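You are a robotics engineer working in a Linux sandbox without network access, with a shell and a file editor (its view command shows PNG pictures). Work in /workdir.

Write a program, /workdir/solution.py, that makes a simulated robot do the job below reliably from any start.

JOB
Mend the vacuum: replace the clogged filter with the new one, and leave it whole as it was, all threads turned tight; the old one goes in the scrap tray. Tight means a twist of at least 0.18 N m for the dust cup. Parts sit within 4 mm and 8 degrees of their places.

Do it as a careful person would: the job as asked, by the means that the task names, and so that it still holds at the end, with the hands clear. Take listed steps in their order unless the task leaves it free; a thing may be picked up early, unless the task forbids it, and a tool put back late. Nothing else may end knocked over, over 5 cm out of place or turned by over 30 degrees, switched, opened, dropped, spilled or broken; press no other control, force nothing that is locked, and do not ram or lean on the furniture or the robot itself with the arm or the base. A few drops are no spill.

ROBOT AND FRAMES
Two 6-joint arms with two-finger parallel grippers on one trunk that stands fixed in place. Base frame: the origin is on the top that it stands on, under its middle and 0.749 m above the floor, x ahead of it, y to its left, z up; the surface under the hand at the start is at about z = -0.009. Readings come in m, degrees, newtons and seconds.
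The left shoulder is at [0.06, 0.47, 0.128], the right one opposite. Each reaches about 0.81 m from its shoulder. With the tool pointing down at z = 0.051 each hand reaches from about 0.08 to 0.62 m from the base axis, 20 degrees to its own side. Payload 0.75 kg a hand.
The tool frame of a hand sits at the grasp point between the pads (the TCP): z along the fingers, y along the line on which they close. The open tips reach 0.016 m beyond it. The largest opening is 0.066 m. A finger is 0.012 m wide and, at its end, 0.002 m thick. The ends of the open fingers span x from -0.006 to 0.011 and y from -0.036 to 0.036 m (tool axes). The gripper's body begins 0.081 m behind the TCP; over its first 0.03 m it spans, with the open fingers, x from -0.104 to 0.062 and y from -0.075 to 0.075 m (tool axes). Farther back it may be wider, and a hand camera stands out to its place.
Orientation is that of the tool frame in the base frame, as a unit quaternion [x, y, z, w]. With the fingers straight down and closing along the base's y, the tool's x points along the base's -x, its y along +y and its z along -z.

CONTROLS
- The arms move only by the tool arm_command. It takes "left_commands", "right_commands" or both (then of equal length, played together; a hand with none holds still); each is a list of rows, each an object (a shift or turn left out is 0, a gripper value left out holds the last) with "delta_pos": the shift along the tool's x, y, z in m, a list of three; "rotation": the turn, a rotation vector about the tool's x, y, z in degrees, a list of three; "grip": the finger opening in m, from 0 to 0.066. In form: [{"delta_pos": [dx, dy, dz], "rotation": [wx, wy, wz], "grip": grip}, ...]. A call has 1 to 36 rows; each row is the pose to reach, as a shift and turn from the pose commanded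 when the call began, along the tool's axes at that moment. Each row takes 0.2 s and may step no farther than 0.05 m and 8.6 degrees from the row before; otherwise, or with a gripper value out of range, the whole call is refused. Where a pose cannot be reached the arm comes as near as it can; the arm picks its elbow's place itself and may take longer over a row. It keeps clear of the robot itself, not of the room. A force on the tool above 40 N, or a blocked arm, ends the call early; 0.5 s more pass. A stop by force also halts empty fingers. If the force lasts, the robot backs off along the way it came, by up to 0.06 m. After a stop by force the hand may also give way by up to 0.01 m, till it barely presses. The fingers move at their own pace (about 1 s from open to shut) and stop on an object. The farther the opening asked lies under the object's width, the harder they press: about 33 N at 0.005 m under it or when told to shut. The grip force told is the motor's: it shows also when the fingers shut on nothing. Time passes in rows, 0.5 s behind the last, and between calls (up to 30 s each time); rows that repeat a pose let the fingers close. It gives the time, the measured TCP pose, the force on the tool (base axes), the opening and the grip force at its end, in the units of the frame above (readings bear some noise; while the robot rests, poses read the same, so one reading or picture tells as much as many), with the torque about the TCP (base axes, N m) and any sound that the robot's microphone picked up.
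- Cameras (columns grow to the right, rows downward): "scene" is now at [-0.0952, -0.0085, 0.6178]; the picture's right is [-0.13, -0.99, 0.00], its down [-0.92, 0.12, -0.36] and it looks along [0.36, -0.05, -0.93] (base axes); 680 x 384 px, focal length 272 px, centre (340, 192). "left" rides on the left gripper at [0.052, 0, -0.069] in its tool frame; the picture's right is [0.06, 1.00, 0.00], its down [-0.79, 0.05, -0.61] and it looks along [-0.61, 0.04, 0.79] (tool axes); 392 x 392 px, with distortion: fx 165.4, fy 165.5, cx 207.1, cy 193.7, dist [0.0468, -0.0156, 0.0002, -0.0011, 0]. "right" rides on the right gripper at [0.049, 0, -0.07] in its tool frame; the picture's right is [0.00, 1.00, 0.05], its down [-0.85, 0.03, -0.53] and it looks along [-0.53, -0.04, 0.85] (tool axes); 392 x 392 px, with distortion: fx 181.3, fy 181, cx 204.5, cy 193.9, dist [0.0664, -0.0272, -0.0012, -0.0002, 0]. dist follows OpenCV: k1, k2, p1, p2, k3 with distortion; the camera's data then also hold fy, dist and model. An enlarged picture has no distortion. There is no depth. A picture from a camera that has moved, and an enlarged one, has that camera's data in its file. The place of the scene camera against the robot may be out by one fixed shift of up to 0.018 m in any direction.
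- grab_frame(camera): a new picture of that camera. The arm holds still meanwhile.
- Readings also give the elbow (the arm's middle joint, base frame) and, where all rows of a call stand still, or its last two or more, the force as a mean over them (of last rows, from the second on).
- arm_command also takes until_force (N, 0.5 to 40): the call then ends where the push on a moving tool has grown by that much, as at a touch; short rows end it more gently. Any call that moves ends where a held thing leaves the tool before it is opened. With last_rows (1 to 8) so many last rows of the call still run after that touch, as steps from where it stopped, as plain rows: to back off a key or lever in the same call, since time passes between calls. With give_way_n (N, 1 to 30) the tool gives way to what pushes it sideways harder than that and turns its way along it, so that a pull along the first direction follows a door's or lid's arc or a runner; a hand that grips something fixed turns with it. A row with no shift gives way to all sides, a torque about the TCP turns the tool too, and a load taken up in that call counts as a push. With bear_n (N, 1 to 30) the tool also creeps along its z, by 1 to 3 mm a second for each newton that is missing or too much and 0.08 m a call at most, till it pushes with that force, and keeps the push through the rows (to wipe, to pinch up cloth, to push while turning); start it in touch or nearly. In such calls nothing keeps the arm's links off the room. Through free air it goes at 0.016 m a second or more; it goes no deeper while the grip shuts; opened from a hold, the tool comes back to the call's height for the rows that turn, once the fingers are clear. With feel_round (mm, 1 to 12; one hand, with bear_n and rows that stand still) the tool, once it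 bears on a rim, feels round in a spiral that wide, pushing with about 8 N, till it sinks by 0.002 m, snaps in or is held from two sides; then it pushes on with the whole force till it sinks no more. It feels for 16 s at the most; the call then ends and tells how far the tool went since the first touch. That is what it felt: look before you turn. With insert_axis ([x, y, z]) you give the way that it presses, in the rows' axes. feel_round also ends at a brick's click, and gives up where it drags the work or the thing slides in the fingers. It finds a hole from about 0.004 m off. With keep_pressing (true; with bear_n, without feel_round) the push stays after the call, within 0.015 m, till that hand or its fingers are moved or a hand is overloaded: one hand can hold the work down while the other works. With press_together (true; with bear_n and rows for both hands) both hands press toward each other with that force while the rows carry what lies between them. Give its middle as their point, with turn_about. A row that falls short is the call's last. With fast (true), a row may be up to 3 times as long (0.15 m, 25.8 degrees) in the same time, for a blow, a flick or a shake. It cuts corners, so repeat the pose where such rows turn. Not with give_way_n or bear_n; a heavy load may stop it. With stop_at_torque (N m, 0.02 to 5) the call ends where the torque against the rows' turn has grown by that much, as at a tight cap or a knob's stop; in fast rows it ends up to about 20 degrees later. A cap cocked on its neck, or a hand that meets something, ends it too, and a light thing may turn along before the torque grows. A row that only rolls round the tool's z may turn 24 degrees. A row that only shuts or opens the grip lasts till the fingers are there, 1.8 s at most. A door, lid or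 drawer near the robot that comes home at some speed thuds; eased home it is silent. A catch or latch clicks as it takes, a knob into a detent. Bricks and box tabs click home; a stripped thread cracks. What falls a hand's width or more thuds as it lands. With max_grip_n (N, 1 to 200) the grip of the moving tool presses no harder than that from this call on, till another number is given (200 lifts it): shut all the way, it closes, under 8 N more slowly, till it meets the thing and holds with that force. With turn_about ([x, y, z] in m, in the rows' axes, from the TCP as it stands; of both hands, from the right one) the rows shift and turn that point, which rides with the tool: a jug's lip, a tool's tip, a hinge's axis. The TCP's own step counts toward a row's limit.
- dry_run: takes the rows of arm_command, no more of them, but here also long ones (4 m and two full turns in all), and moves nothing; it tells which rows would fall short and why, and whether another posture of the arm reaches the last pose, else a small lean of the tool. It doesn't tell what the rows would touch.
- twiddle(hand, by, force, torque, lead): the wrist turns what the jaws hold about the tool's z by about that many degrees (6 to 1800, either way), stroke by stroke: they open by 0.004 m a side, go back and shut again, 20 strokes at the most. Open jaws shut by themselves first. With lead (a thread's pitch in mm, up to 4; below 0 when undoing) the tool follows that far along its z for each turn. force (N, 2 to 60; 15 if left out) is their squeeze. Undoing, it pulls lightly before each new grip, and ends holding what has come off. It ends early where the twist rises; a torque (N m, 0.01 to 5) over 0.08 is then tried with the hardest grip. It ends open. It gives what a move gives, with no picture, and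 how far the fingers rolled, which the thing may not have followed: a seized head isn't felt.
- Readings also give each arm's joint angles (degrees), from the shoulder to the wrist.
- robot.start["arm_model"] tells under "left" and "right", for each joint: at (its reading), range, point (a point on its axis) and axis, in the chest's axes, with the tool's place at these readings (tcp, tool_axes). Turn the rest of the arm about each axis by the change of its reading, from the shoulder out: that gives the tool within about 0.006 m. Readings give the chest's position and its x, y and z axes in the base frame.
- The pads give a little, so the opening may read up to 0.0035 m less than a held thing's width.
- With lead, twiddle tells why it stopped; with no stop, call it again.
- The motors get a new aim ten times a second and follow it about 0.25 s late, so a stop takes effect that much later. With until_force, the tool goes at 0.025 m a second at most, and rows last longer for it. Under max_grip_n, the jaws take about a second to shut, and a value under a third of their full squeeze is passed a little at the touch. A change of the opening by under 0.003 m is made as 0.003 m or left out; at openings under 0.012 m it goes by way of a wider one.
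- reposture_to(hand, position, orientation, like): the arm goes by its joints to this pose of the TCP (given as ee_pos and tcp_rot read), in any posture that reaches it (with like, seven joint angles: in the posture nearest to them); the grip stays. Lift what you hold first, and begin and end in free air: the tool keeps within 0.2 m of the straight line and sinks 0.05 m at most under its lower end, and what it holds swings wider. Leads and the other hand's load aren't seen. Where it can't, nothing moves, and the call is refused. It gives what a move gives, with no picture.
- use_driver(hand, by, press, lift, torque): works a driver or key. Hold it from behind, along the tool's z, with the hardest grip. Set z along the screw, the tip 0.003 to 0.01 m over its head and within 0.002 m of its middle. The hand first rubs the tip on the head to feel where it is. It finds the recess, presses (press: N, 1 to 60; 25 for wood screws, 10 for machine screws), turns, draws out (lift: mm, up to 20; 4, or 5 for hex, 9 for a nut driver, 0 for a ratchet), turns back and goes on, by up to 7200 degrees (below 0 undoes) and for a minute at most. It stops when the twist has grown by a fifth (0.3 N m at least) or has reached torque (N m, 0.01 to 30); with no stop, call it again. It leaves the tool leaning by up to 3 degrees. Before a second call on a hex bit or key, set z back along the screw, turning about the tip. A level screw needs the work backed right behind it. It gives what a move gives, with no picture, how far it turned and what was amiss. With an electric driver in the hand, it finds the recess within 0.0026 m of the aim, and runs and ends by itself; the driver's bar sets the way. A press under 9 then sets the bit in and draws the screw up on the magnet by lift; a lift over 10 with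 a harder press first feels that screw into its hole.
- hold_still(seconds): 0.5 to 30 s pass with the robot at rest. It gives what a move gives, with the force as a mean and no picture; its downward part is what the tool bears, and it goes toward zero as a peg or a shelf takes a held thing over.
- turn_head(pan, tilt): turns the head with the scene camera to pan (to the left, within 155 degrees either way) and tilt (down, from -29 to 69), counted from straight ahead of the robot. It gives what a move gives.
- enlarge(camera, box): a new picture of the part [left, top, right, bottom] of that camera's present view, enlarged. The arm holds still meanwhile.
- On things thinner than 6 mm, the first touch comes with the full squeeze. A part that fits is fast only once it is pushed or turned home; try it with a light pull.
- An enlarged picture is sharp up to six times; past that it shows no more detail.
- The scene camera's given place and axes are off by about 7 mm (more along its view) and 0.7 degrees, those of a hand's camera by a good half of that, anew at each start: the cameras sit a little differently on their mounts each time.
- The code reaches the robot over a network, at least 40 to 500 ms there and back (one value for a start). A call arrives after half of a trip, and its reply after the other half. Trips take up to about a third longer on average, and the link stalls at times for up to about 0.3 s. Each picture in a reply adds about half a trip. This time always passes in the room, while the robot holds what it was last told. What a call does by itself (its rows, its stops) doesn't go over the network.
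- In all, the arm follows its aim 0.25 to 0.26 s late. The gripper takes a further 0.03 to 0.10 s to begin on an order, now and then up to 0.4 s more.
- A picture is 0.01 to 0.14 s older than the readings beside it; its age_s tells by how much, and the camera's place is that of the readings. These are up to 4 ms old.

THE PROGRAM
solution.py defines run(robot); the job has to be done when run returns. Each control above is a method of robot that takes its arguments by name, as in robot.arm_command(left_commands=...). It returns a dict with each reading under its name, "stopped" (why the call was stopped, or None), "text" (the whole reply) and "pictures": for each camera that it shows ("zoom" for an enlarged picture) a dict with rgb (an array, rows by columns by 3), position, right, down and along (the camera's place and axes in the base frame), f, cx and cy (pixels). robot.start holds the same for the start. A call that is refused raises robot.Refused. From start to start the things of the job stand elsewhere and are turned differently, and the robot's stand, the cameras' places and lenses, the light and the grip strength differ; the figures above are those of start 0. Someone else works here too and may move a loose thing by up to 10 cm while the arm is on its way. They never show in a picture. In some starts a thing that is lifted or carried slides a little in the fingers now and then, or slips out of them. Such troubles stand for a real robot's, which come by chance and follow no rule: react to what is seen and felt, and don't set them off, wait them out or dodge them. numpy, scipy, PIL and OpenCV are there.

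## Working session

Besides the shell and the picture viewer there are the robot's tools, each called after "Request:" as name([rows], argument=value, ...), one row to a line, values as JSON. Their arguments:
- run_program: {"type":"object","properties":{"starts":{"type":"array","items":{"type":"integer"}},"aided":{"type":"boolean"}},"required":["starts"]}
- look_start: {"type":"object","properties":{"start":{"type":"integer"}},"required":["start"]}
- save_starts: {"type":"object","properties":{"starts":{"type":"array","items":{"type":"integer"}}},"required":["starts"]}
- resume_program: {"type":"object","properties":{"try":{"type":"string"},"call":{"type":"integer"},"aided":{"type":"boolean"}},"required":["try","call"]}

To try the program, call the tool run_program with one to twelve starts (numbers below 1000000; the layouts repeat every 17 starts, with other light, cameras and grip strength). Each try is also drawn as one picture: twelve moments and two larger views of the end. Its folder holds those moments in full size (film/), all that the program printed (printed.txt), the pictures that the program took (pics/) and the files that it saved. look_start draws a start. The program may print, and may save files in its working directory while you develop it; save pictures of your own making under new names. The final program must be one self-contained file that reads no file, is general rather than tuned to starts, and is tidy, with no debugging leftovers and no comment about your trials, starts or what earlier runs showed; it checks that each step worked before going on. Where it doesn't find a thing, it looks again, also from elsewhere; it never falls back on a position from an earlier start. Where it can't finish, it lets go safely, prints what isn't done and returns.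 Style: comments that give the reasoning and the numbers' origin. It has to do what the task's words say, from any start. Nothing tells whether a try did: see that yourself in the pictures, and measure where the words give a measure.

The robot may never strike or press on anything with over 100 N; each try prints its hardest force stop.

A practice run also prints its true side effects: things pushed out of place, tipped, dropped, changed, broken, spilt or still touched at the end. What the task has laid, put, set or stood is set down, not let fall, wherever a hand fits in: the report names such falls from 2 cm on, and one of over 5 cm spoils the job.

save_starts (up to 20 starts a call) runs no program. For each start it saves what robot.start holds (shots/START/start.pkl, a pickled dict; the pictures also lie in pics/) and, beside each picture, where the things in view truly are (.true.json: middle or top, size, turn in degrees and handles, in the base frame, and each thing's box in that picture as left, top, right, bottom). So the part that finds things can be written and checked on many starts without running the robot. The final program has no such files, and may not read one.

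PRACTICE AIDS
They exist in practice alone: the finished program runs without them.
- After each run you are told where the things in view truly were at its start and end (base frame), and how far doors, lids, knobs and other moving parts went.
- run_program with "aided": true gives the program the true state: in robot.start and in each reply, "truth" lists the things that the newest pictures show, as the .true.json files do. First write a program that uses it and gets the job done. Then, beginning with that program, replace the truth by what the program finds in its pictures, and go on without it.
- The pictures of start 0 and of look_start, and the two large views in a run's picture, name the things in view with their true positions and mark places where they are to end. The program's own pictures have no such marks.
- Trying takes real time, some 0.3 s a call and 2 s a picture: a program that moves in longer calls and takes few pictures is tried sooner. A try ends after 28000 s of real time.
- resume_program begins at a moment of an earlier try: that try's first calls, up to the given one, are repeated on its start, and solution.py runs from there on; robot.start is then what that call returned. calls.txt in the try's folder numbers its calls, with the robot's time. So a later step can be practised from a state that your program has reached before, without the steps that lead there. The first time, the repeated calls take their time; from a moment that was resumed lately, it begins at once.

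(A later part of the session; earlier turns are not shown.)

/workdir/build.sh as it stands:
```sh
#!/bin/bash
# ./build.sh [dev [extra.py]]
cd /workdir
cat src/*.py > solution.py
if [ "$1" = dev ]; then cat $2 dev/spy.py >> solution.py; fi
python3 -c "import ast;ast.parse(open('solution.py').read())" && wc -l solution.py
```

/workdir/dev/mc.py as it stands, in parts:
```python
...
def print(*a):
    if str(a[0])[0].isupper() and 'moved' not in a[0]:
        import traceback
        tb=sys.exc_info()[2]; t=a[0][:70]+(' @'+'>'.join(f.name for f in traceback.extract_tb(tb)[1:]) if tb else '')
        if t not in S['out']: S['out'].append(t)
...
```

Request:
run_program(starts=[204,205,206,207,208,209,210,211,212,213,214,215], aided=false)

```text
start 204: the program ran to its end; ended at 719 s after 433 calls; force stops 0; side effects: none; picture: runs/027_start204/film.png
truly, at the start (base frame, m): vacuum body middle [0.078, 0.271, 0.038], turned 139.0 degrees; new filter middle [0.064, 0.133, 0.015], turned -154.0 degrees; steel filter cage middle [0.078, 0.271, 0.108], turned 139.0 degrees; dust cup middle [0.078, 0.271, 0.127], turned -139.0 degrees; clogged filter middle [0.078, 0.271, 0.101], turned 139.0 degrees; scrap tray inside top [0.081, -0.281, -0.005], turned 94.0 degrees; scrap tray middle [0.081, -0.281, 0.005], turned 94.0 degrees
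truly, at the end (base frame, m): vacuum body middle [0.078, 0.274, 0.038], turned 140.0 degrees; new filter middle [0.078, 0.274, 0.101], turned -166.0 degrees; steel filter cage middle [0.078, 0.274, 0.108], turned 142.0 degrees; dust cup middle [0.078, 0.274, 0.126], turned -75.0 degrees; clogged filter middle [0.065, -0.272, 0.019], turned -131.0 degrees; scrap tray inside top [0.079, -0.278, -0.005], turned 94.0 degrees; scrap tray middle [0.079, -0.278, 0.005], turned 94.0 degrees

start 205: the program ran to its end; ended at 680 s after 382 calls; force stops 0; side effects: none; picture: runs/027_start205/film.png
truly, at the start (base frame, m): vacuum body middle [0.204, -0.076, 0.048], turned -118.0 degrees; new filter middle [0.153, -0.208, 0.023], turned 68.0 degrees; steel filter cage middle [0.204, -0.076, 0.12], turned -118.0 degrees; dust cup middle [0.204, -0.076, 0.139], turned -118.0 degrees; clogged filter middle [0.204, -0.076, 0.113], turned -118.0 degrees; scrap tray inside top [0.115, 0.217, 0.003], turned -89.0 degrees; vacuum leaflet middle [0.353, 0.049, 0.129], turned -79.0 degrees; scrap tray middle [0.115, 0.217, 0.012], turned -89.0 degrees
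truly, at the end (base frame, m): vacuum body middle [0.201, -0.077, 0.048], turned -119.0 degrees; new filter middle [0.201, -0.078, 0.113], turned 42.0 degrees; steel filter cage middle [0.201, -0.076, 0.12], turned -122.0 degrees; dust cup middle [0.201, -0.077, 0.139], turned -88.0 degrees; clogged filter middle [0.111, 0.217, 0.027], turned -139.0 degrees; scrap tray inside top [0.115, 0.217, 0.003], turned -89.0 degrees; scrap tray middle [0.115, 0.217, 0.012], turned -89.0 degrees; vacuum leaflet middle [0.353, 0.049, 0.129], turned -79.0 degrees

start 206: the program ran to its end; ended at 674 s after 394 calls; force stops 0; side effects: none; picture: runs/027_start206/film.png
truly, at the start (base frame, m): vacuum body middle [0.174, -0.064, 0.04], turned -87.0 degrees; new filter middle [0.072, -0.117, 0.016], turned 15.0 degrees; steel filter cage middle [0.174, -0.064, 0.112], turned -87.0 degrees; dust cup middle [0.174, -0.064, 0.132], turned 39.0 degrees; clogged filter middle [0.174, -0.064, 0.105], turned -87.0 degrees; scrap tray inside top [0.437, 0.265, -0.005], turned -130.0 degrees; vacuum leaflet middle [0.39, -0.083, 0.119], turned -102.0 degrees; scrap tray middle [0.437, 0.265, 0.005], turned -130.0 degrees
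truly, at the end (base frame, m): vacuum body middle [0.176, -0.064, 0.04], turned -87.0 degrees; new filter middle [0.176, -0.065, 0.105], turned 27.0 degrees; steel filter cage middle [0.176, -0.064, 0.112], turned -60.0 degrees; dust cup middle [0.176, -0.064, 0.131], turned 61.0 degrees; clogged filter middle [0.425, 0.257, 0.02], turned -32.0 degrees; scrap tray inside top [0.437, 0.265, -0.005], turned -130.0 degrees; vacuum leaflet middle [0.39, -0.083, 0.119], turned -102.0 degrees; scrap tray middle [0.437, 0.265, 0.005], turned -130.0 degrees

start 207: the program ran to its end; ended at 698 s after 405 calls; force stops 0; side effects: none; picture: runs/027_start207/film.png
truly, at the start (base frame, m): vacuum body middle [0.316, -0.107, 0.041], turned -144.0 degrees; new filter middle [0.491, -0.3, 0.016], turned 160.0 degrees; steel filter cage middle [0.316, -0.107, 0.113], turned -144.0 degrees; dust cup middle [0.316, -0.107, 0.131], turned -144.0 degrees; clogged filter middle [0.316, -0.107, 0.106], turned -144.0 degrees; scrap tray inside top [0.198, 0.318, -0.005], turned -126.0 degrees; vacuum leaflet middle [0.529, 0.063, 0.124], turned -91.0 degrees; scrap tray middle [0.198, 0.318, 0.005], turned -126.0 degrees
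truly, at the end (base frame, m): vacuum body middle [0.317, -0.108, 0.041], turned -142.0 degrees; new filter middle [0.318, -0.107, 0.106], turned -108.0 degrees; steel filter cage middle [0.317, -0.107, 0.113], turned -168.0 degrees; dust cup middle [0.317, -0.108, 0.131], turned -161.0 degrees; clogged filter middle [0.197, 0.317, 0.02], turned -138.0 degrees; scrap tray inside top [0.199, 0.317, -0.005], turned -126.0 degrees; scrap tray middle [0.199, 0.317, 0.005], turned -126.0 degrees

start 208: the program ran to its end; ended at 706 s after 416 calls; force stops 0; side effects: none; picture: runs/027_start208/film.png
truly, at the start (base frame, m): vacuum body middle [0.232, -0.108, 0.047], turned -89.0 degrees; new filter middle [0.371, 0.039, 0.023], turned 118.0 degrees; steel filter cage middle [0.232, -0.108, 0.118], turned -89.0 degrees; dust cup middle [0.232, -0.108, 0.137], turned -11.0 degrees; clogged filter middle [0.232, -0.108, 0.111], turned -89.0 degrees; scrap tray inside top [0.301, 0.373, 0.003], turned -76.0 degrees; vacuum leaflet middle [0.524, 0.115, 0.129], turned -80.0 degrees; scrap tray middle [0.301, 0.373, 0.013], turned -76.0 degrees
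truly, at the end (base frame, m): vacuum body middle [0.231, -0.109, 0.047], turned -89.0 degrees; new filter middle [0.231, -0.109, 0.111], turned 136.0 degrees; steel filter cage middle [0.229, -0.11, 0.118], turned -87.0 degrees; dust cup middle [0.231, -0.109, 0.137], turned 66.0 degrees; clogged filter middle [0.302, 0.368, 0.027], turned -33.0 degrees; scrap tray inside top [0.302, 0.373, 0.003], turned -76.0 degrees; scrap tray middle [0.302, 0.373, 0.013], turned -76.0 degrees

start 209: the program ran to its end; ended at 637 s after 402 calls; force stops 0; side effects: none; picture: runs/027_start209/film.png
truly, at the start (base frame, m): vacuum body middle [0.362, -0.136, 0.042], turned -52.0 degrees; new filter middle [0.333, -0.333, 0.021], turned 89.0 degrees; steel filter cage middle [0.362, -0.136, 0.104], turned -52.0 degrees; dust cup middle [0.362, -0.136, 0.122], turned 95.0 degrees; clogged filter middle [0.362, -0.136, 0.098], turned -52.0 degrees; scrap tray inside top [0.241, 0.288, 0.003], turned -73.0 degrees; vacuum leaflet middle [0.54, 0.112, 0.122], turned -75.0 degrees; scrap tray middle [0.241, 0.288, 0.013], turned -73.0 degrees
truly, at the end (base frame, m): vacuum body middle [0.363, -0.135, 0.042], turned -52.0 degrees; new filter middle [0.362, -0.135, 0.098], turned 175.0 degrees; steel filter cage middle [0.363, -0.134, 0.104], turned -48.0 degrees; dust cup middle [0.363, -0.135, 0.121], turned 156.0 degrees; clogged filter middle [0.242, 0.289, 0.024], turned -50.0 degrees; scrap tray inside top [0.242, 0.287, 0.003], turned -73.0 degrees; scrap tray middle [0.242, 0.287, 0.013], turned -73.0 degrees

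start 210: the program ran to its end; ended at 674 s after 364 calls; force stops 0; side effects: none; picture: runs/027_start210/film.png
truly, at the start (base frame, m): vacuum body middle [0.215, -0.2, 0.043], turned -71.0 degrees; new filter middle [0.377, -0.047, 0.02], turned -23.0 degrees; steel filter cage middle [0.215, -0.2, 0.113], turned -71.0 degrees; dust cup middle [0.215, -0.2, 0.133], turned 43.0 degrees; clogged filter middle [0.215, -0.2, 0.107], turned -71.0 degrees; scrap tray inside top [0.264, 0.463, -0.001], turned -65.0 degrees; vacuum leaflet middle [0.558, 0.072, 0.122], turned -75.0 degrees
truly, at the end (base frame, m): vacuum body middle [0.215, -0.202, 0.043], turned -72.0 degrees; new filter middle [0.215, -0.202, 0.107], turned -35.0 degrees; steel filter cage middle [0.215, -0.201, 0.113], turned -67.0 degrees; dust cup middle [0.215, -0.202, 0.132], turned 107.0 degrees; clogged filter middle [0.261, 0.457, 0.023], turned -148.0 degrees; scrap tray inside top [0.265, 0.463, -0.001], turned -65.0 degrees; scrap tray middle [0.265, 0.463, 0.009], turned -65.0 degrees

start 211: the program ran to its end; ended at 726 s after 401 calls; force stops 0; side effects: none; picture: runs/027_start211/film.png
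truly, at the start (base frame, m): vacuum body middle [0.056, -0.216, 0.045], turned -33.0 degrees; new filter middle [0.238, -0.402, 0.022], turned 95.0 degrees; steel filter cage middle [0.056, -0.216, 0.115], turned -33.0 degrees; dust cup middle [0.056, -0.216, 0.133], turned -33.0 degrees; scrap tray inside top [0.221, 0.177, 0.002], turned -128.0 degrees; vacuum leaflet middle [0.439, -0.233, 0.123], turned -100.0 degrees; scrap tray middle [0.221, 0.177, 0.012], turned -128.0 degrees
truly, at the end (base frame, m): vacuum body middle [0.056, -0.217, 0.045], turned -30.0 degrees; steel filter cage middle [0.057, -0.216, 0.115], turned -22.0 degrees; dust cup middle [0.057, -0.217, 0.133], turned -20.0 degrees; clogged filter middle [0.208, 0.164, 0.025], turned -94.0 degrees; vacuum leaflet middle [0.439, -0.233, 0.123], turned -100.0 degrees; scrap tray middle [0.222, 0.176, 0.012], turned -128.0 degrees
Trouble: the vacuum is not where it was.

start 212: the program ran to its end; ended at 890 s after 452 calls; force stops 0; side effects: none; picture: runs/027_start212/film.png
truly, at the start (base frame, m): vacuum body middle [0.136, -0.286, 0.035], turned -172.0 degrees; new filter middle [0.166, 0.082, 0.013], turned -111.0 degrees; steel filter cage middle [0.136, -0.286, 0.102], turned -172.0 degrees; dust cup middle [0.136, -0.286, 0.119], turned -172.0 degrees; clogged filter middle [0.136, -0.286, 0.095], turned -172.0 degrees; scrap tray inside top [0.313, 0.34, -0.006], turned -109.0 degrees; scrap tray middle [0.313, 0.34, 0.004], turned -109.0 degrees
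truly, at the end (base frame, m): vacuum body middle [0.137, -0.287, 0.035], turned -171.0 degrees; new filter middle [0.137, -0.287, 0.095], turned -71.0 degrees; steel filter cage middle [0.137, -0.287, 0.102], turned -163.0 degrees; dust cup middle [0.137, -0.287, 0.119], turned -164.0 degrees; clogged filter middle [0.31, 0.332, 0.017], turned -173.0 degrees; scrap tray inside top [0.315, 0.339, -0.006], turned -109.0 degrees; scrap tray middle [0.315, 0.339, 0.004], turned -109.0 degrees

start 213: the program ran to its end; ended at 766 s after 439 calls; force stops 0; side effects: none; picture: runs/027_start213/film.png
truly, at the start (base frame, m): vacuum body middle [0.259, -0.031, 0.039], turned -55.0 degrees; new filter middle [0.19, -0.461, 0.017], turned 54.0 degrees; steel filter cage middle [0.259, -0.031, 0.102], turned -55.0 degrees; dust cup middle [0.259, -0.031, 0.118], turned -55.0 degrees; clogged filter middle [0.259, -0.031, 0.096], turned -55.0 degrees; scrap tray inside top [0.358, 0.288, 0.0], turned -96.0 degrees; vacuum leaflet middle [0.517, -0.146, 0.121], turned -100.0 degrees; scrap tray middle [0.358, 0.288, 0.009], turned -96.0 degrees
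truly, at the end (base frame, m): vacuum body middle [0.255, -0.034, 0.039], turned -53.0 degrees; new filter middle [0.255, -0.034, 0.096], turned 155.0 degrees; steel filter cage middle [0.256, -0.035, 0.102], turned -58.0 degrees; dust cup middle [0.255, -0.034, 0.118], turned -81.0 degrees; clogged filter middle [0.36, 0.285, 0.021], turned -97.0 degrees; scrap tray inside top [0.359, 0.288, 0.0], turned -96.0 degrees; scrap tray middle [0.359, 0.288, 0.009], turned -96.0 degrees

start 214: the program ran to its end; ended at 847 s after 483 calls; force stops 1, the hardest at 53 N; side effects: none; picture: runs/027_start214/film.png
truly, at the start (base frame, m): vacuum body middle [0.321, -0.26, 0.043], turned -95.0 degrees; new filter middle [0.407, -0.326, 0.019], turned -140.0 degrees; steel filter cage middle [0.321, -0.26, 0.114], turned -95.0 degrees; dust cup middle [0.321, -0.26, 0.132], turned -95.0 degrees; clogged filter middle [0.321, -0.26, 0.107], turned -95.0 degrees; scrap tray inside top [0.134, 0.255, -0.001], turned -91.0 degrees; vacuum leaflet middle [0.498, -0.051, 0.123], turned -79.0 degrees; scrap tray middle [0.134, 0.255, 0.009], turned -91.0 degrees
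truly, at the end (base frame, m): vacuum body middle [0.321, -0.259, 0.043], turned -94.0 degrees; new filter middle [0.32, -0.26, 0.107], turned -18.0 degrees; steel filter cage middle [0.32, -0.259, 0.114], turned -86.0 degrees; dust cup middle [0.321, -0.259, 0.132], turned -58.0 degrees; clogged filter middle [0.132, 0.25, 0.023], turned -108.0 degrees; scrap tray inside top [0.135, 0.253, -0.001], turned -90.0 degrees; scrap tray middle [0.135, 0.253, 0.009], turned -90.0 degrees
Trouble: the clogged filter is not where it was.

start 215: the program ran to its end; ended at 755 s after 421 calls; force stops 0; side effects: none; picture: runs/027_start215/film.png
truly, at the start (base frame, m): vacuum body middle [0.306, -0.255, 0.04], turned -122.0 degrees; new filter middle [0.286, -0.068, 0.017], turned -24.0 degrees; steel filter cage middle [0.306, -0.255, 0.108], turned -122.0 degrees; dust cup middle [0.306, -0.255, 0.126], turned -45.0 degrees; clogged filter middle [0.306, -0.255, 0.101], turned -122.0 degrees; scrap tray inside top [0.258, 0.075, -0.003], turned 166.0 degrees
truly, at the end (base frame, m): vacuum body middle [0.306, -0.257, 0.04], turned -123.0 degrees; new filter middle [0.307, -0.257, 0.101], turned 21.0 degrees; steel filter cage middle [0.307, -0.258, 0.108], turned -133.0 degrees; dust cup middle [0.306, -0.257, 0.126], turned -124.0 degrees; clogged filter middle [0.26, 0.078, 0.021], turned 142.0 degrees; scrap tray inside top [0.259, 0.074, -0.003], turned 166.0 degrees
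```

```bash
cd /workdir/runs/027_start214; ls; ls pics | wc -l; head -5 calls.txt | cut -c1-300; grep -n -i "force\|stop" calls.txt | cut -c1-260 | head -30; cat printed.txt
```

```text
calls.txt
film
film.png
pics
printed.txt
solution.py
296
1 1.3 s turn_head
2 1.4 s grab_frame
3 3.1 s reposture_to
4 5.6 s arm_command
5 6.9 s arm_command
Trouble: the clogged filter is not where it was.
```

View /workdir/runs/027_start214/film.png

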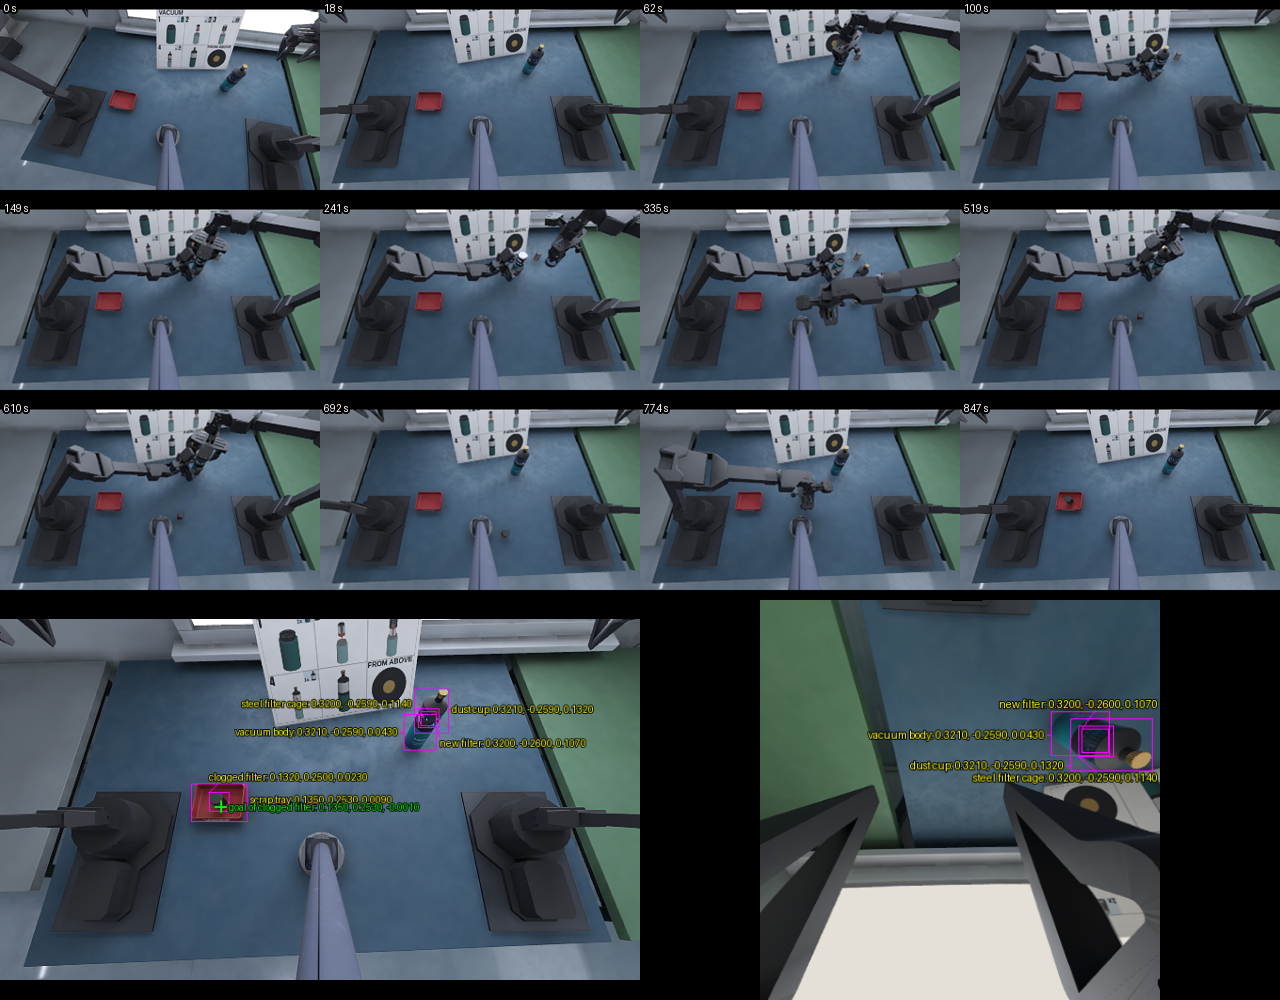

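View /workdir/runs/027_start211/film.png

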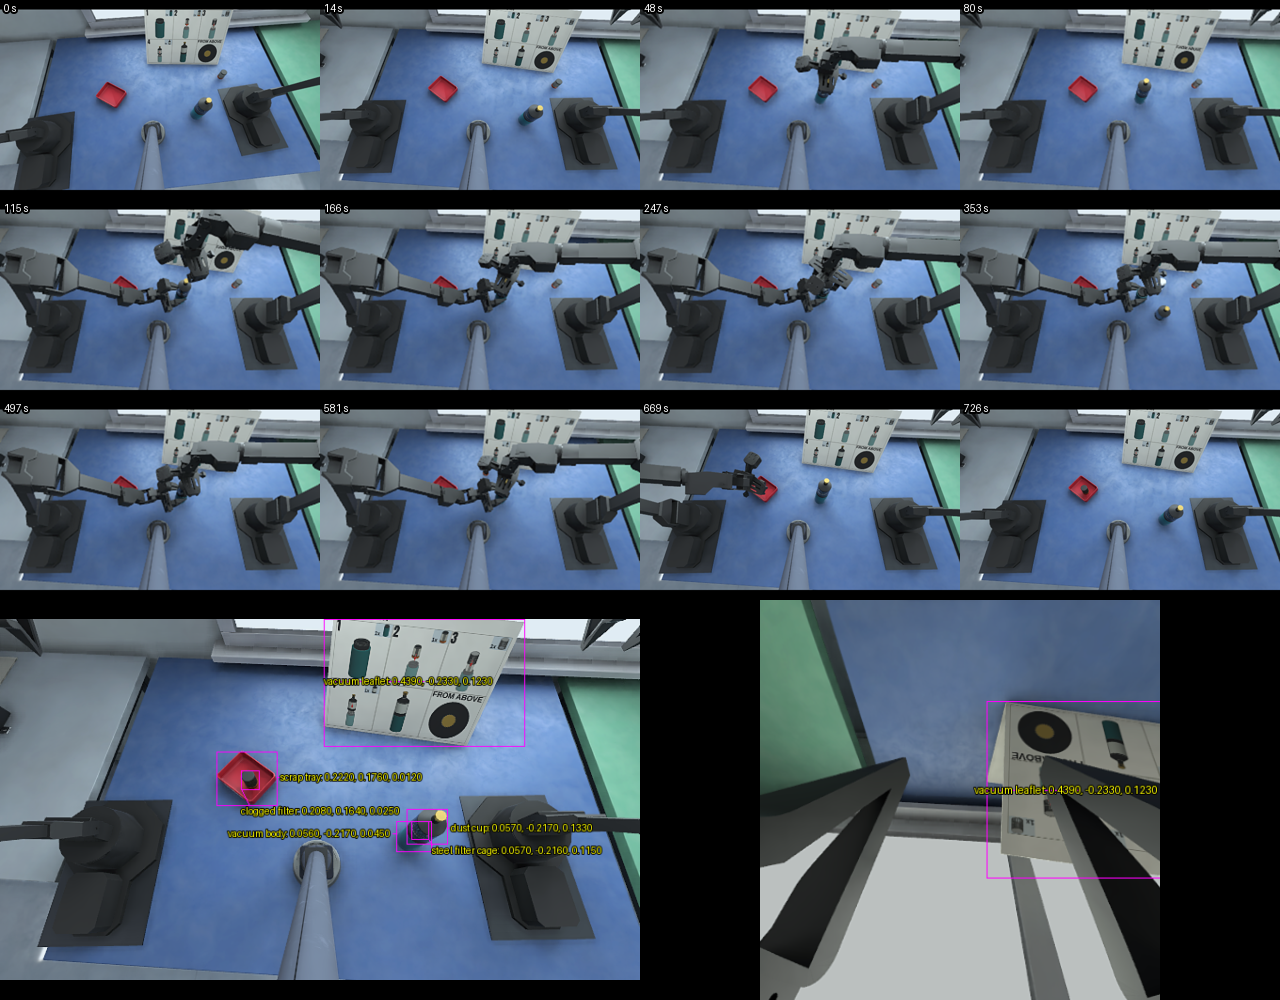

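```bash
cd /workdir; rm -rf /tmp/src027; cp -r src /tmp/src027; cp solution.py /tmp/solution027.py; ./build.sh dev; awk '{printf "%s:%s:%s ", $1,$2,substr($4,1,3)}' runs/027_start214/calls.txt | fold -w 4000 | tr ' ' '\n' | grep -n rep | tr '\n' ' '
```

```text
1934 solution.py
3:3:3.1:rep 9:9:9.9:rep 61:61:80.1:rep 178:178:300.7:rep 365:364:619.2:rep 372:371:626.8:rep 382:381:651.9:rep 389:388:676.3:rep 392:391:682.9:rep 
```

Request:
run_program(starts=[214,211], aided=true)

```text
start 214: the program ran to its end; ended at 735 s after 422 calls; force stops 0; side effects: none; picture: runs/028_start214/film.png
truly, at the start (base frame, m): vacuum body middle [0.321, -0.26, 0.043], turned -95.0 degrees; new filter middle [0.407, -0.326, 0.019], turned -140.0 degrees; steel filter cage middle [0.321, -0.26, 0.114], turned -95.0 degrees; dust cup middle [0.321, -0.26, 0.132], turned -95.0 degrees; clogged filter middle [0.321, -0.26, 0.107], turned -95.0 degrees; scrap tray inside top [0.134, 0.255, -0.001], turned -91.0 degrees; vacuum leaflet middle [0.498, -0.051, 0.123], turned -79.0 degrees; scrap tray middle [0.134, 0.255, 0.009], turned -91.0 degrees
truly, at the end (base frame, m): vacuum body middle [0.317, -0.262, 0.043], turned -95.0 degrees; new filter middle [0.318, -0.261, 0.107], turned -116.0 degrees; steel filter cage middle [0.317, -0.262, 0.114], turned -91.0 degrees; dust cup middle [0.317, -0.262, 0.132], turned -55.0 degrees; clogged filter middle [0.133, 0.253, 0.023], turned -99.0 degrees; scrap tray inside top [0.135, 0.254, -0.001], turned -91.0 degrees; scrap tray middle [0.135, 0.254, 0.009], turned -91.0 degrees

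start 211: the program ran to its end; ended at 724 s after 418 calls; force stops 0; side effects: none; picture: runs/028_start211/film.png
truly, at the start (base frame, m): vacuum body middle [0.056, -0.216, 0.045], turned -33.0 degrees; new filter middle [0.238, -0.402, 0.022], turned 95.0 degrees; steel filter cage middle [0.056, -0.216, 0.115], turned -33.0 degrees; dust cup middle [0.056, -0.216, 0.133], turned -33.0 degrees; scrap tray inside top [0.221, 0.177, 0.002], turned -128.0 degrees; vacuum leaflet middle [0.439, -0.233, 0.123], turned -100.0 degrees; scrap tray middle [0.221, 0.177, 0.012], turned -128.0 degrees
truly, at the end (base frame, m): vacuum body middle [0.057, -0.216, 0.045], turned -34.0 degrees; steel filter cage middle [0.055, -0.217, 0.115], turned -50.0 degrees; dust cup middle [0.057, -0.216, 0.133], turned -18.0 degrees; clogged filter middle [0.212, 0.163, 0.025], turned -104.0 degrees; vacuum leaflet middle [0.439, -0.233, 0.123], turned -100.0 degrees; scrap tray middle [0.222, 0.176, 0.012], turned -128.0 degrees
```

```bash
cd /workdir/runs/027_start214; sed -n 160,192p calls.txt | tr '\n' ';'; echo; grep -v -E '^[0-9]+ [0-9.]+ s [a-z_]+$' calls.txt; python3 - <<'E'
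import glob,json
for f in sorted(glob.glob('pics/*.json'))[40:75]:
    j=json.load(open(f)); print(f, j.get('position'), j.get('camera'), j.get('clock'))
E
cat pics/000_left.json 2>/dev/null | head -c 600; cd ../027_start211; sed -n 1,70p calls.txt | tr '\n' ';'; ls pics | head -70 | tr '\n' ' '
```

```text
160 277.7 s arm_command;161 277.9 s enlarge;162 278.2 s enlarge;163 285.6 s arm_command;164 285.8 s enlarge;165 286.1 s enlarge;166 289.1 s arm_command;167 290.6 s arm_command;168 291.5 s arm_command;169 292.4 s arm_command;170 293.2 s arm_command;171 294.1 s arm_command;172 295.1 s arm_command;173 296.0 s arm_command;174 296.9 s arm_command;175 297.8 s arm_command;176 298.7 s arm_command;177 299.8 s arm_command;178 300.7 s reposture_to;179 302.0 s arm_command;180 304.7 s arm_command;181 305.8 s arm_command;182 306.0 s enlarge;183 312.3 s arm_command;184 312.5 s enlarge;185 312.9 s enlarge;186 314.3 s arm_command;187 317.3 s arm_command;188 317.4 s enlarge;189 317.7 s enlarge;190 319.3 s arm_command;191 321.6 s arm_command;192 323.9 s arm_command;
pics/096_zoom.json [0.3247, -0.2517, 0.2876] None None
pics/097_zoom.json [0.3247, -0.2517, 0.2876] None None
pics/099_zoom.json [0.3243, -0.2524, 0.239] None None
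pics/102_zoom.json [0.3249, -0.2514, 0.1961] None None
pics/103_zoom.json [0.3249, -0.2514, 0.1961] None None
pics/159_zoom.json [0.3592, -0.2328, 0.215] None None
pics/162_zoom.json [0.3598, -0.2321, 0.2795] None None
pics/166_zoom.json [0.2323, -0.3438, 0.1403] None None
pics/167_zoom.json [0.2323, -0.3438, 0.1403] None None
pics/177_zoom.json [0.2313, -0.3408, 0.2048] None None
pics/179_zoom.json [0.3251, -0.2523, 0.248] None None
pics/180_zoom.json [0.3251, -0.2523, 0.248] None None
pics/182_zoom.json [0.3256, -0.2499, 0.189] None None
pics/183_zoom.json [0.3256, -0.2499, 0.189] None None
pics/191_zoom.json [0.3249, -0.2514, 0.253] None None
pics/192_zoom.json [0.3249, -0.2514, 0.253] None None
pics/195_zoom.json [0.1088, -0.3256, 0.1208] None None
pics/196_zoom.json [0.1088, -0.3256, 0.1208] None None
pics/214_zoom.json [0.1134, -0.3228, 0.1311] None None
pics/216_zoom.json [0.3268, -0.2524, 0.241] None None
pics/217_zoom.json [0.3268, -0.2524, 0.241] None None
pics/221_zoom.json [0.3254, -0.2512, 0.1817] None None
pics/222_zoom.json [0.3254, -0.2512, 0.1817] None None
pics/226_zoom.json [0.3253, -0.2501, 0.2201] None None
pics/230_zoom.json [0.0509, -0.1544, 0.1254] None None
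pics/231_zoom.json [0.0509, -0.1544, 0.1254] None None
pics/241_zoom.json [0.0527, -0.154, 0.1423] None None
pics/245_zoom.json [0.3258, -0.252, 0.2037] None None
pics/247_zoom.json [0.3567, -0.318, 0.1474] None None
pics/248_zoom.json [0.3567, -0.318, 0.1474] None None
pics/250_zoom.json [0.356, -0.3109, 0.1441] None None
pics/252_zoom.json [0.3569, -0.3106, 0.0965] None None
pics/253_zoom.json [0.3569, -0.3106, 0.0965] None None
pics/258_zoom.json [0.356, -0.3112, 0.1243] None None
pics/259_zoom.json [0.356, -0.3112, 0.1243] None None
{"position": [0.354, 0.464, 0.3338], "right": [0.0316, 0.9985, 0.0459], "down": [0.8083, -0.0526, 0.5865], "along": [0.588, 0.0185, -0.8087], "f": 166.0, "cx": 192.0, "cy": 191.4, "fy": 166.0, "dist": [0.0646, -0.0244, -0.0013, 0.0018, 0], "model": "radial", "age_s": 0.034}1 1.2 s turn_head;2 1.3 s grab_frame;3 2.8 s reposture_to;4 4.0 s arm_command;5 4.1 s enlarge;6 5.4 s arm_command;7 5.5 s enlarge;8 6.5 s reposture_to;9 8.1 s arm_command;10 9.3 s arm_command;11 9.4 s enlarge;12 11.1 s arm_command;13 11.2 s enlarge;14 11.4 s grab_frame;15 12.2 s grab_frame;16 12.3 s grab_frame;17 13.6 s enlarge;18 13.8 s grab_frame;19 15.1 s enlarge;20 15.4 s grab_frame;21 16.2 s enlarge;22 22.5 s arm_command;23 22.6 s enlarge;24 28.6 s arm_command;25 28.7 s enlarge;26 30.3 s arm_command;27 30.4 s enlarge;28 33.5 s arm_command;29 33.6 s enlarge;30 33.8 s enlarge;31 36.3 s arm_command;32 36.4 s enlarge;33 36.5 s enlarge;34 38.4 s arm_command;35 41.3 s arm_command;36 41.4 s enlarge;37 47.7 s arm_command;38 47.8 s enlarge;39 53.2 s arm_command;40 54.6 s arm_command;41 55.6 s arm_command;42 57.5 s arm_command;43 61.3 s arm_command;44 61.4 s enlarge;45 61.6 s enlarge;46 71.0 s reposture_to;47 71.8 s arm_command;48 72.7 s reposture_to;49 73.5 s arm_command;50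 80.1 s arm_command;51 80.2 s grab_frame;52 81.5 s enlarge;53 87.1 s arm_command;54 90.6 s reposture_to;55 92.8 s arm_command;56 92.9 s enlarge;57 97.4 s arm_command;58 97.5 s enlarge;59 100.0 s arm_command;60 100.1 s enlarge;61 102.4 s arm_command;62 103.8 s arm_command;63 104.8 s arm_command;64 105.8 s arm_command;65 107.3 s arm_command;66 108.7 s arm_command;67 115.1 s arm_command;68 115.2 s enlarge;69 122.0 s arm_command;70 122.2 s enlarge;000_left.json 000_left.png 000_right.json 000_right.png 000_scene.json 000_scene.png 002_scene.json 002_scene.png 005_zoom.json 005_zoom.png 007_zoom.json 007_zoom.png 012_zoom.json 012_zoom.png 014_zoom.json 014_zoom.png 015_scene.json 015_scene.png 016_scene.json 016_scene.png 017_scene.json 017_scene.png 018_zoom.json 018_zoom.png 019_scene.json 019_scene.png 020_zoom.json 020_zoom.png 021_scene.json 021_scene.png 022_zoom.json 022_zoom.png 025_zoom.json 025_zoom.png 028_zoom.json 028_zoom.png 030_zoom.json 030_zoom.png 032_zoom.json 032_zoom.png 033_zoom.json 033_zoom.png 036_zoom.json 036_zoom.png 037_zoom.json 037_zoom.png 041_zoom.json 041_zoom.png 044_zoom.json 044_zoom.png 052_zoom.json 052_zoom.png 053_zoom.json 053_zoom.png 061_scene.json 061_scene.png 062_zoom.json 062_zoom.png 068_zoom.json 068_zoom.png 070_zoom.json 070_zoom.png 073_zoom.json 073_zoom.png 083_zoom.json 083_zoom.png 086_zoom.json 086_zoom.png 087_zoom.json 087_zoom.png 
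```

```bash
cd /workdir; python3 - <<'E'
import cv2,numpy as np
def g(r,n):
    im=cv2.imread('runs/%s/pics/%03d_zoom.png'%(r,n)); im=(255*(im/255.)**.7).astype(np.uint8); im=cv2.resize(im,(392,392)); cv2.putText(im,'%s %d'%(r[-3:],n),(4,16),0,.55,(0,255,255),1); return im
a=[g('027_start214',n) for n in (183,192,196,214)]; b=[g('027_start211',n) for n in (37,41,44,53)]
cv2.imwrite('/tmp/a.png',np.vstack([np.hstack(a),np.hstack(b)]))
import json
for n in (37,41,44,52,53): print(n,json.load(open('runs/027_start211/pics/%03d_zoom.json'%n))['position'])
E
cat > solution.py <<'E'
def run(robot):
    s=robot.start
    print({k:s[k] for k in s if k.startswith('right_') or k in('stopped','clock')})
    raise SystemError('probe only')
E
```

```text
37 [0.0427, -0.2581, 0.19]
41 [0.0431, -0.2578, 0.2191]
44 [0.1531, -0.1493, 0.2166]
52 [0.156, -0.1455, 0.3055]
53 [0.156, -0.1455, 0.3055]
```

View /tmp/a.png

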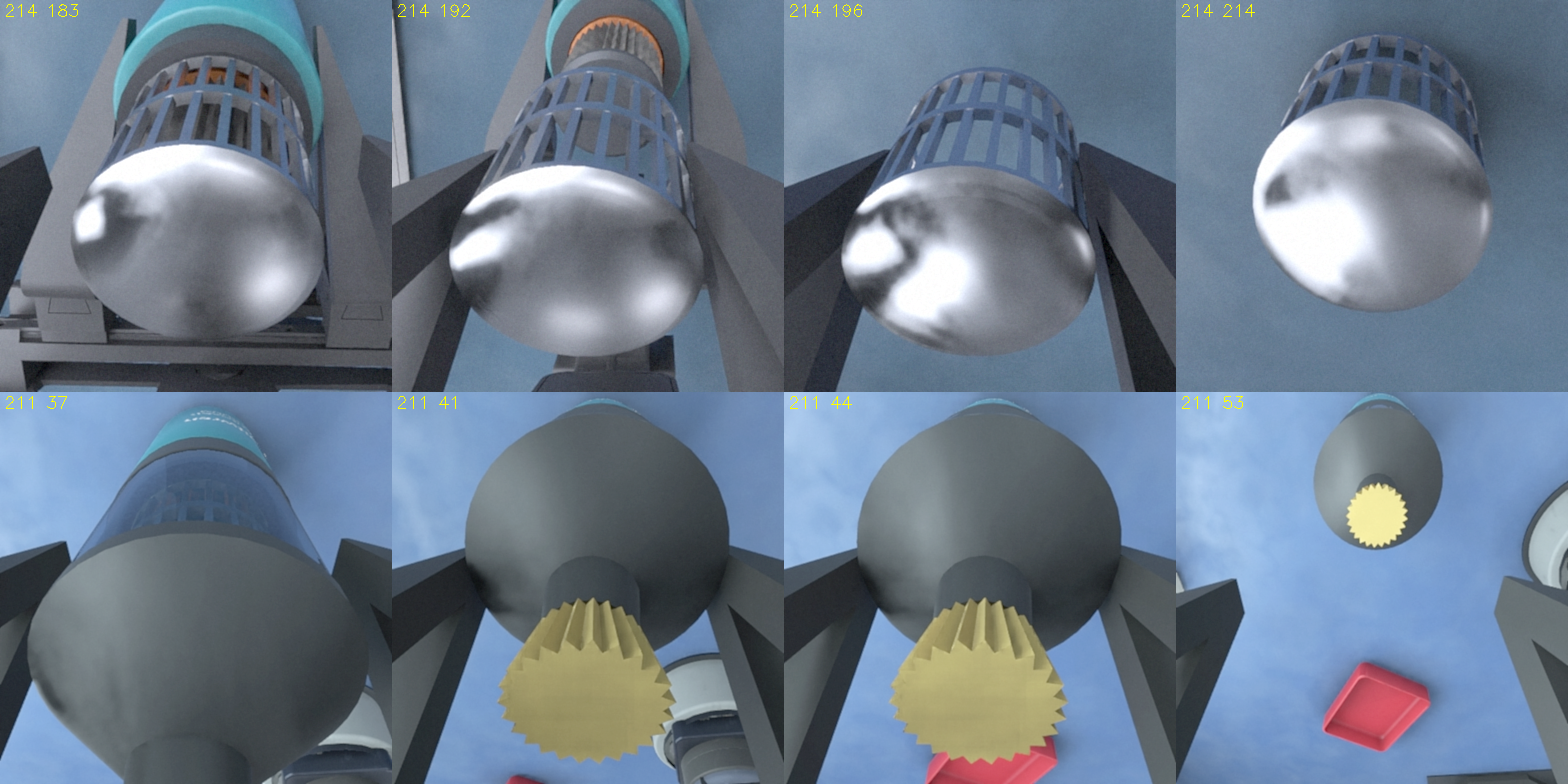

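Request:
resume_program(try="027_start214", call=171)

```text
start 214: the program crashed; ended at 294 s after 0 calls; force stops 0; side effects: kv body is still touched; kv cage is still touched; picture: runs/029_start214/film.png
truly, at the start (base frame, m): vacuum body middle [0.321, -0.26, 0.043], turned -95.0 degrees; new filter middle [0.407, -0.326, 0.019], turned -140.0 degrees; steel filter cage middle [0.321, -0.26, 0.114], turned -95.0 degrees; dust cup middle [0.321, -0.26, 0.132], turned -95.0 degrees; clogged filter middle [0.321, -0.26, 0.107], turned -95.0 degrees; scrap tray inside top [0.134, 0.255, -0.001], turned -91.0 degrees; vacuum leaflet middle [0.498, -0.051, 0.123], turned -79.0 degrees; scrap tray middle [0.134, 0.255, 0.009], turned -91.0 degrees
truly, at the end (base frame, m): vacuum body middle [0.313, -0.195, 0.043], turned -94.0 degrees; new filter middle [0.407, -0.326, 0.019], turned -140.0 degrees; steel filter cage middle [0.141, -0.274, 0.018], turned -137.0 degrees; dust cup middle [0.282, -0.316, 0.049], turned -12.0 degrees; clogged filter middle [0.313, -0.195, 0.107], turned -95.0 degrees; scrap tray inside top [0.134, 0.255, -0.001], turned -91.0 degrees; vacuum leaflet middle [0.498, -0.051, 0.123], turned -79.0 degrees
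{'stopped': None, 'clock': 294.1, 'right_ee_pos': [0.1412, -0.2762, 0.0227], 'right_tcp_rot': [-0.553, 0.833, 0.017, -0.002], 'right_wrist_force': [-3.4, 0.9, 18.5], 'right_torque': [-0.34, 0.04, 0.06], 'right_width': 0.0391, 'right_gripper_force': 26.6, 'right_joint angles': [65.5, -12.3, 0.0, 147.1, 2.6, 44.4, -3.5], 'right_elbow': [0.0581, -0.4749, 0.434]}
Traceback (most recent call last):
  File "solution.py", line 4, in run
    raise SystemError('probe only')
SystemError: probe only
```

Request:
resume_program(try="027_start214", call=174)

```text
start 214: the program crashed; ended at 297 s after 0 calls; force stops 0; side effects: kv body is still touched; kv cage is still touched; picture: runs/030_start214/film.png
truly, at the start (base frame, m): vacuum body middle [0.321, -0.26, 0.043], turned -95.0 degrees; new filter middle [0.407, -0.326, 0.019], turned -140.0 degrees; steel filter cage middle [0.321, -0.26, 0.114], turned -95.0 degrees; dust cup middle [0.321, -0.26, 0.132], turned -95.0 degrees; clogged filter middle [0.321, -0.26, 0.107], turned -95.0 degrees; scrap tray inside top [0.134, 0.255, -0.001], turned -91.0 degrees; vacuum leaflet middle [0.498, -0.051, 0.123], turned -79.0 degrees; scrap tray middle [0.134, 0.255, 0.009], turned -91.0 degrees
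truly, at the end (base frame, m): vacuum body middle [0.313, -0.195, 0.043], turned -94.0 degrees; new filter middle [0.407, -0.326, 0.019], turned -140.0 degrees; steel filter cage middle [0.141, -0.274, 0.018], turned -137.0 degrees; dust cup middle [0.282, -0.316, 0.049], turned -12.0 degrees; clogged filter middle [0.313, -0.195, 0.107], turned -95.0 degrees; scrap tray inside top [0.134, 0.255, -0.001], turned -91.0 degrees; vacuum leaflet middle [0.498, -0.051, 0.123], turned -79.0 degrees
{'stopped': None, 'clock': 296.9, 'right_ee_pos': [0.1419, -0.2748, 0.0156], 'right_tcp_rot': [-0.553, 0.833, 0.019, 0.0], 'right_wrist_force': [-2.3, 0.1, 20.1], 'right_torque': [-0.36, 0.06, 0.08], 'right_width': 0.0391, 'right_gripper_force': 26.6, 'right_joint angles': [65.5, -10.8, 0.0, 147.6, 2.7, 42.1, -3.6], 'right_elbow': [0.0611, -0.4679, 0.434]}
Traceback (most recent call last):
  File "solution.py", line 4, in run
    raise SystemError('probe only')
SystemError: probe only
```

Request:
resume_program(try="027_start214", call=176)

```text
start 214: the program crashed; ended at 299 s after 0 calls; force stops 0; side effects: kv body is still touched; kv cage is still touched; picture: runs/031_start214/film.png
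truly, at the start (base frame, m): vacuum body middle [0.321, -0.26, 0.043], turned -95.0 degrees; new filter middle [0.407, -0.326, 0.019], turned -140.0 degrees; steel filter cage middle [0.321, -0.26, 0.114], turned -95.0 degrees; dust cup middle [0.321, -0.26, 0.132], turned -95.0 degrees; clogged filter middle [0.321, -0.26, 0.107], turned -95.0 degrees; scrap tray inside top [0.134, 0.255, -0.001], turned -91.0 degrees; vacuum leaflet middle [0.498, -0.051, 0.123], turned -79.0 degrees; scrap tray middle [0.134, 0.255, 0.009], turned -91.0 degrees
truly, at the end (base frame, m): vacuum body middle [0.313, -0.195, 0.043], turned -94.0 degrees; new filter middle [0.407, -0.326, 0.019], turned -140.0 degrees; steel filter cage middle [0.141, -0.274, 0.018], turned -137.0 degrees; dust cup middle [0.282, -0.316, 0.049], turned -12.0 degrees; clogged filter middle [0.313, -0.195, 0.107], turned -95.0 degrees; scrap tray inside top [0.134, 0.255, -0.001], turned -91.0 degrees; vacuum leaflet middle [0.498, -0.051, 0.123], turned -79.0 degrees
{'stopped': None, 'clock': 298.7, 'right_ee_pos': [0.1423, -0.274, 0.0118], 'right_tcp_rot': [-0.552, 0.834, 0.019, 0.0], 'right_wrist_force': [-3.6, -3.9, 32.4], 'right_torque': [-0.64, -0.07, -0.07], 'right_width': 0.0391, 'right_gripper_force': 26.6, 'right_joint angles': [65.5, -9.9, 0.0, 147.7, 2.7, 41.1, -3.6], 'right_elbow': [0.0631, -0.4639, 0.434]}
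Traceback (most recent call last):
  File "solution.py", line 4, in run
    raise SystemError('probe only')
SystemError: probe only
```

Request:
resume_program(try="027_start214", call=177)

```text
start 214: the program crashed; ended at 300 s after 0 calls; force stops 1, the hardest at 53 N; side effects: kv body is still touched; kv cage is still touched; picture: runs/032_start214/film.png
truly, at the start (base frame, m): vacuum body middle [0.321, -0.26, 0.043], turned -95.0 degrees; new filter middle [0.407, -0.326, 0.019], turned -140.0 degrees; steel filter cage middle [0.321, -0.26, 0.114], turned -95.0 degrees; dust cup middle [0.321, -0.26, 0.132], turned -95.0 degrees; clogged filter middle [0.321, -0.26, 0.107], turned -95.0 degrees; scrap tray inside top [0.134, 0.255, -0.001], turned -91.0 degrees; vacuum leaflet middle [0.498, -0.051, 0.123], turned -79.0 degrees; scrap tray middle [0.134, 0.255, 0.009], turned -91.0 degrees
truly, at the end (base frame, m): vacuum body middle [0.313, -0.195, 0.043], turned -94.0 degrees; new filter middle [0.407, -0.326, 0.019], turned -140.0 degrees; steel filter cage middle [0.141, -0.274, 0.018], turned -137.0 degrees; dust cup middle [0.282, -0.316, 0.049], turned -12.0 degrees; clogged filter middle [0.313, -0.195, 0.107], turned -95.0 degrees; scrap tray inside top [0.134, 0.255, -0.001], turned -91.0 degrees; vacuum leaflet middle [0.498, -0.051, 0.123], turned -79.0 degrees
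{'stopped': 'stopped in row 1 (right hand): the force on the tool passed its limit at 53 N (the readings are from after the stop); the commanded pose is now the measured one', 'clock': 299.8, 'right_ee_pos': [0.1422, -0.274, 0.0119], 'right_tcp_rot': [-0.553, 0.833, 0.019, 0.0], 'right_wrist_force': [-3.4, 0.1, 6.2], 'right_torque': [0.0, -0.42, 0.03], 'right_width': 0.0391, 'right_gripper_force': 26.6, 'right_joint angles': [65.5, -9.9, 0.0, 147.8, 2.8, 41.1, -3.8], 'right_elbow': [0.0631, -0.4639, 0.434]}
Traceback (most recent call last):
  File "solution.py", line 4, in run
    raise SystemError('probe only')
SystemError: probe only
```

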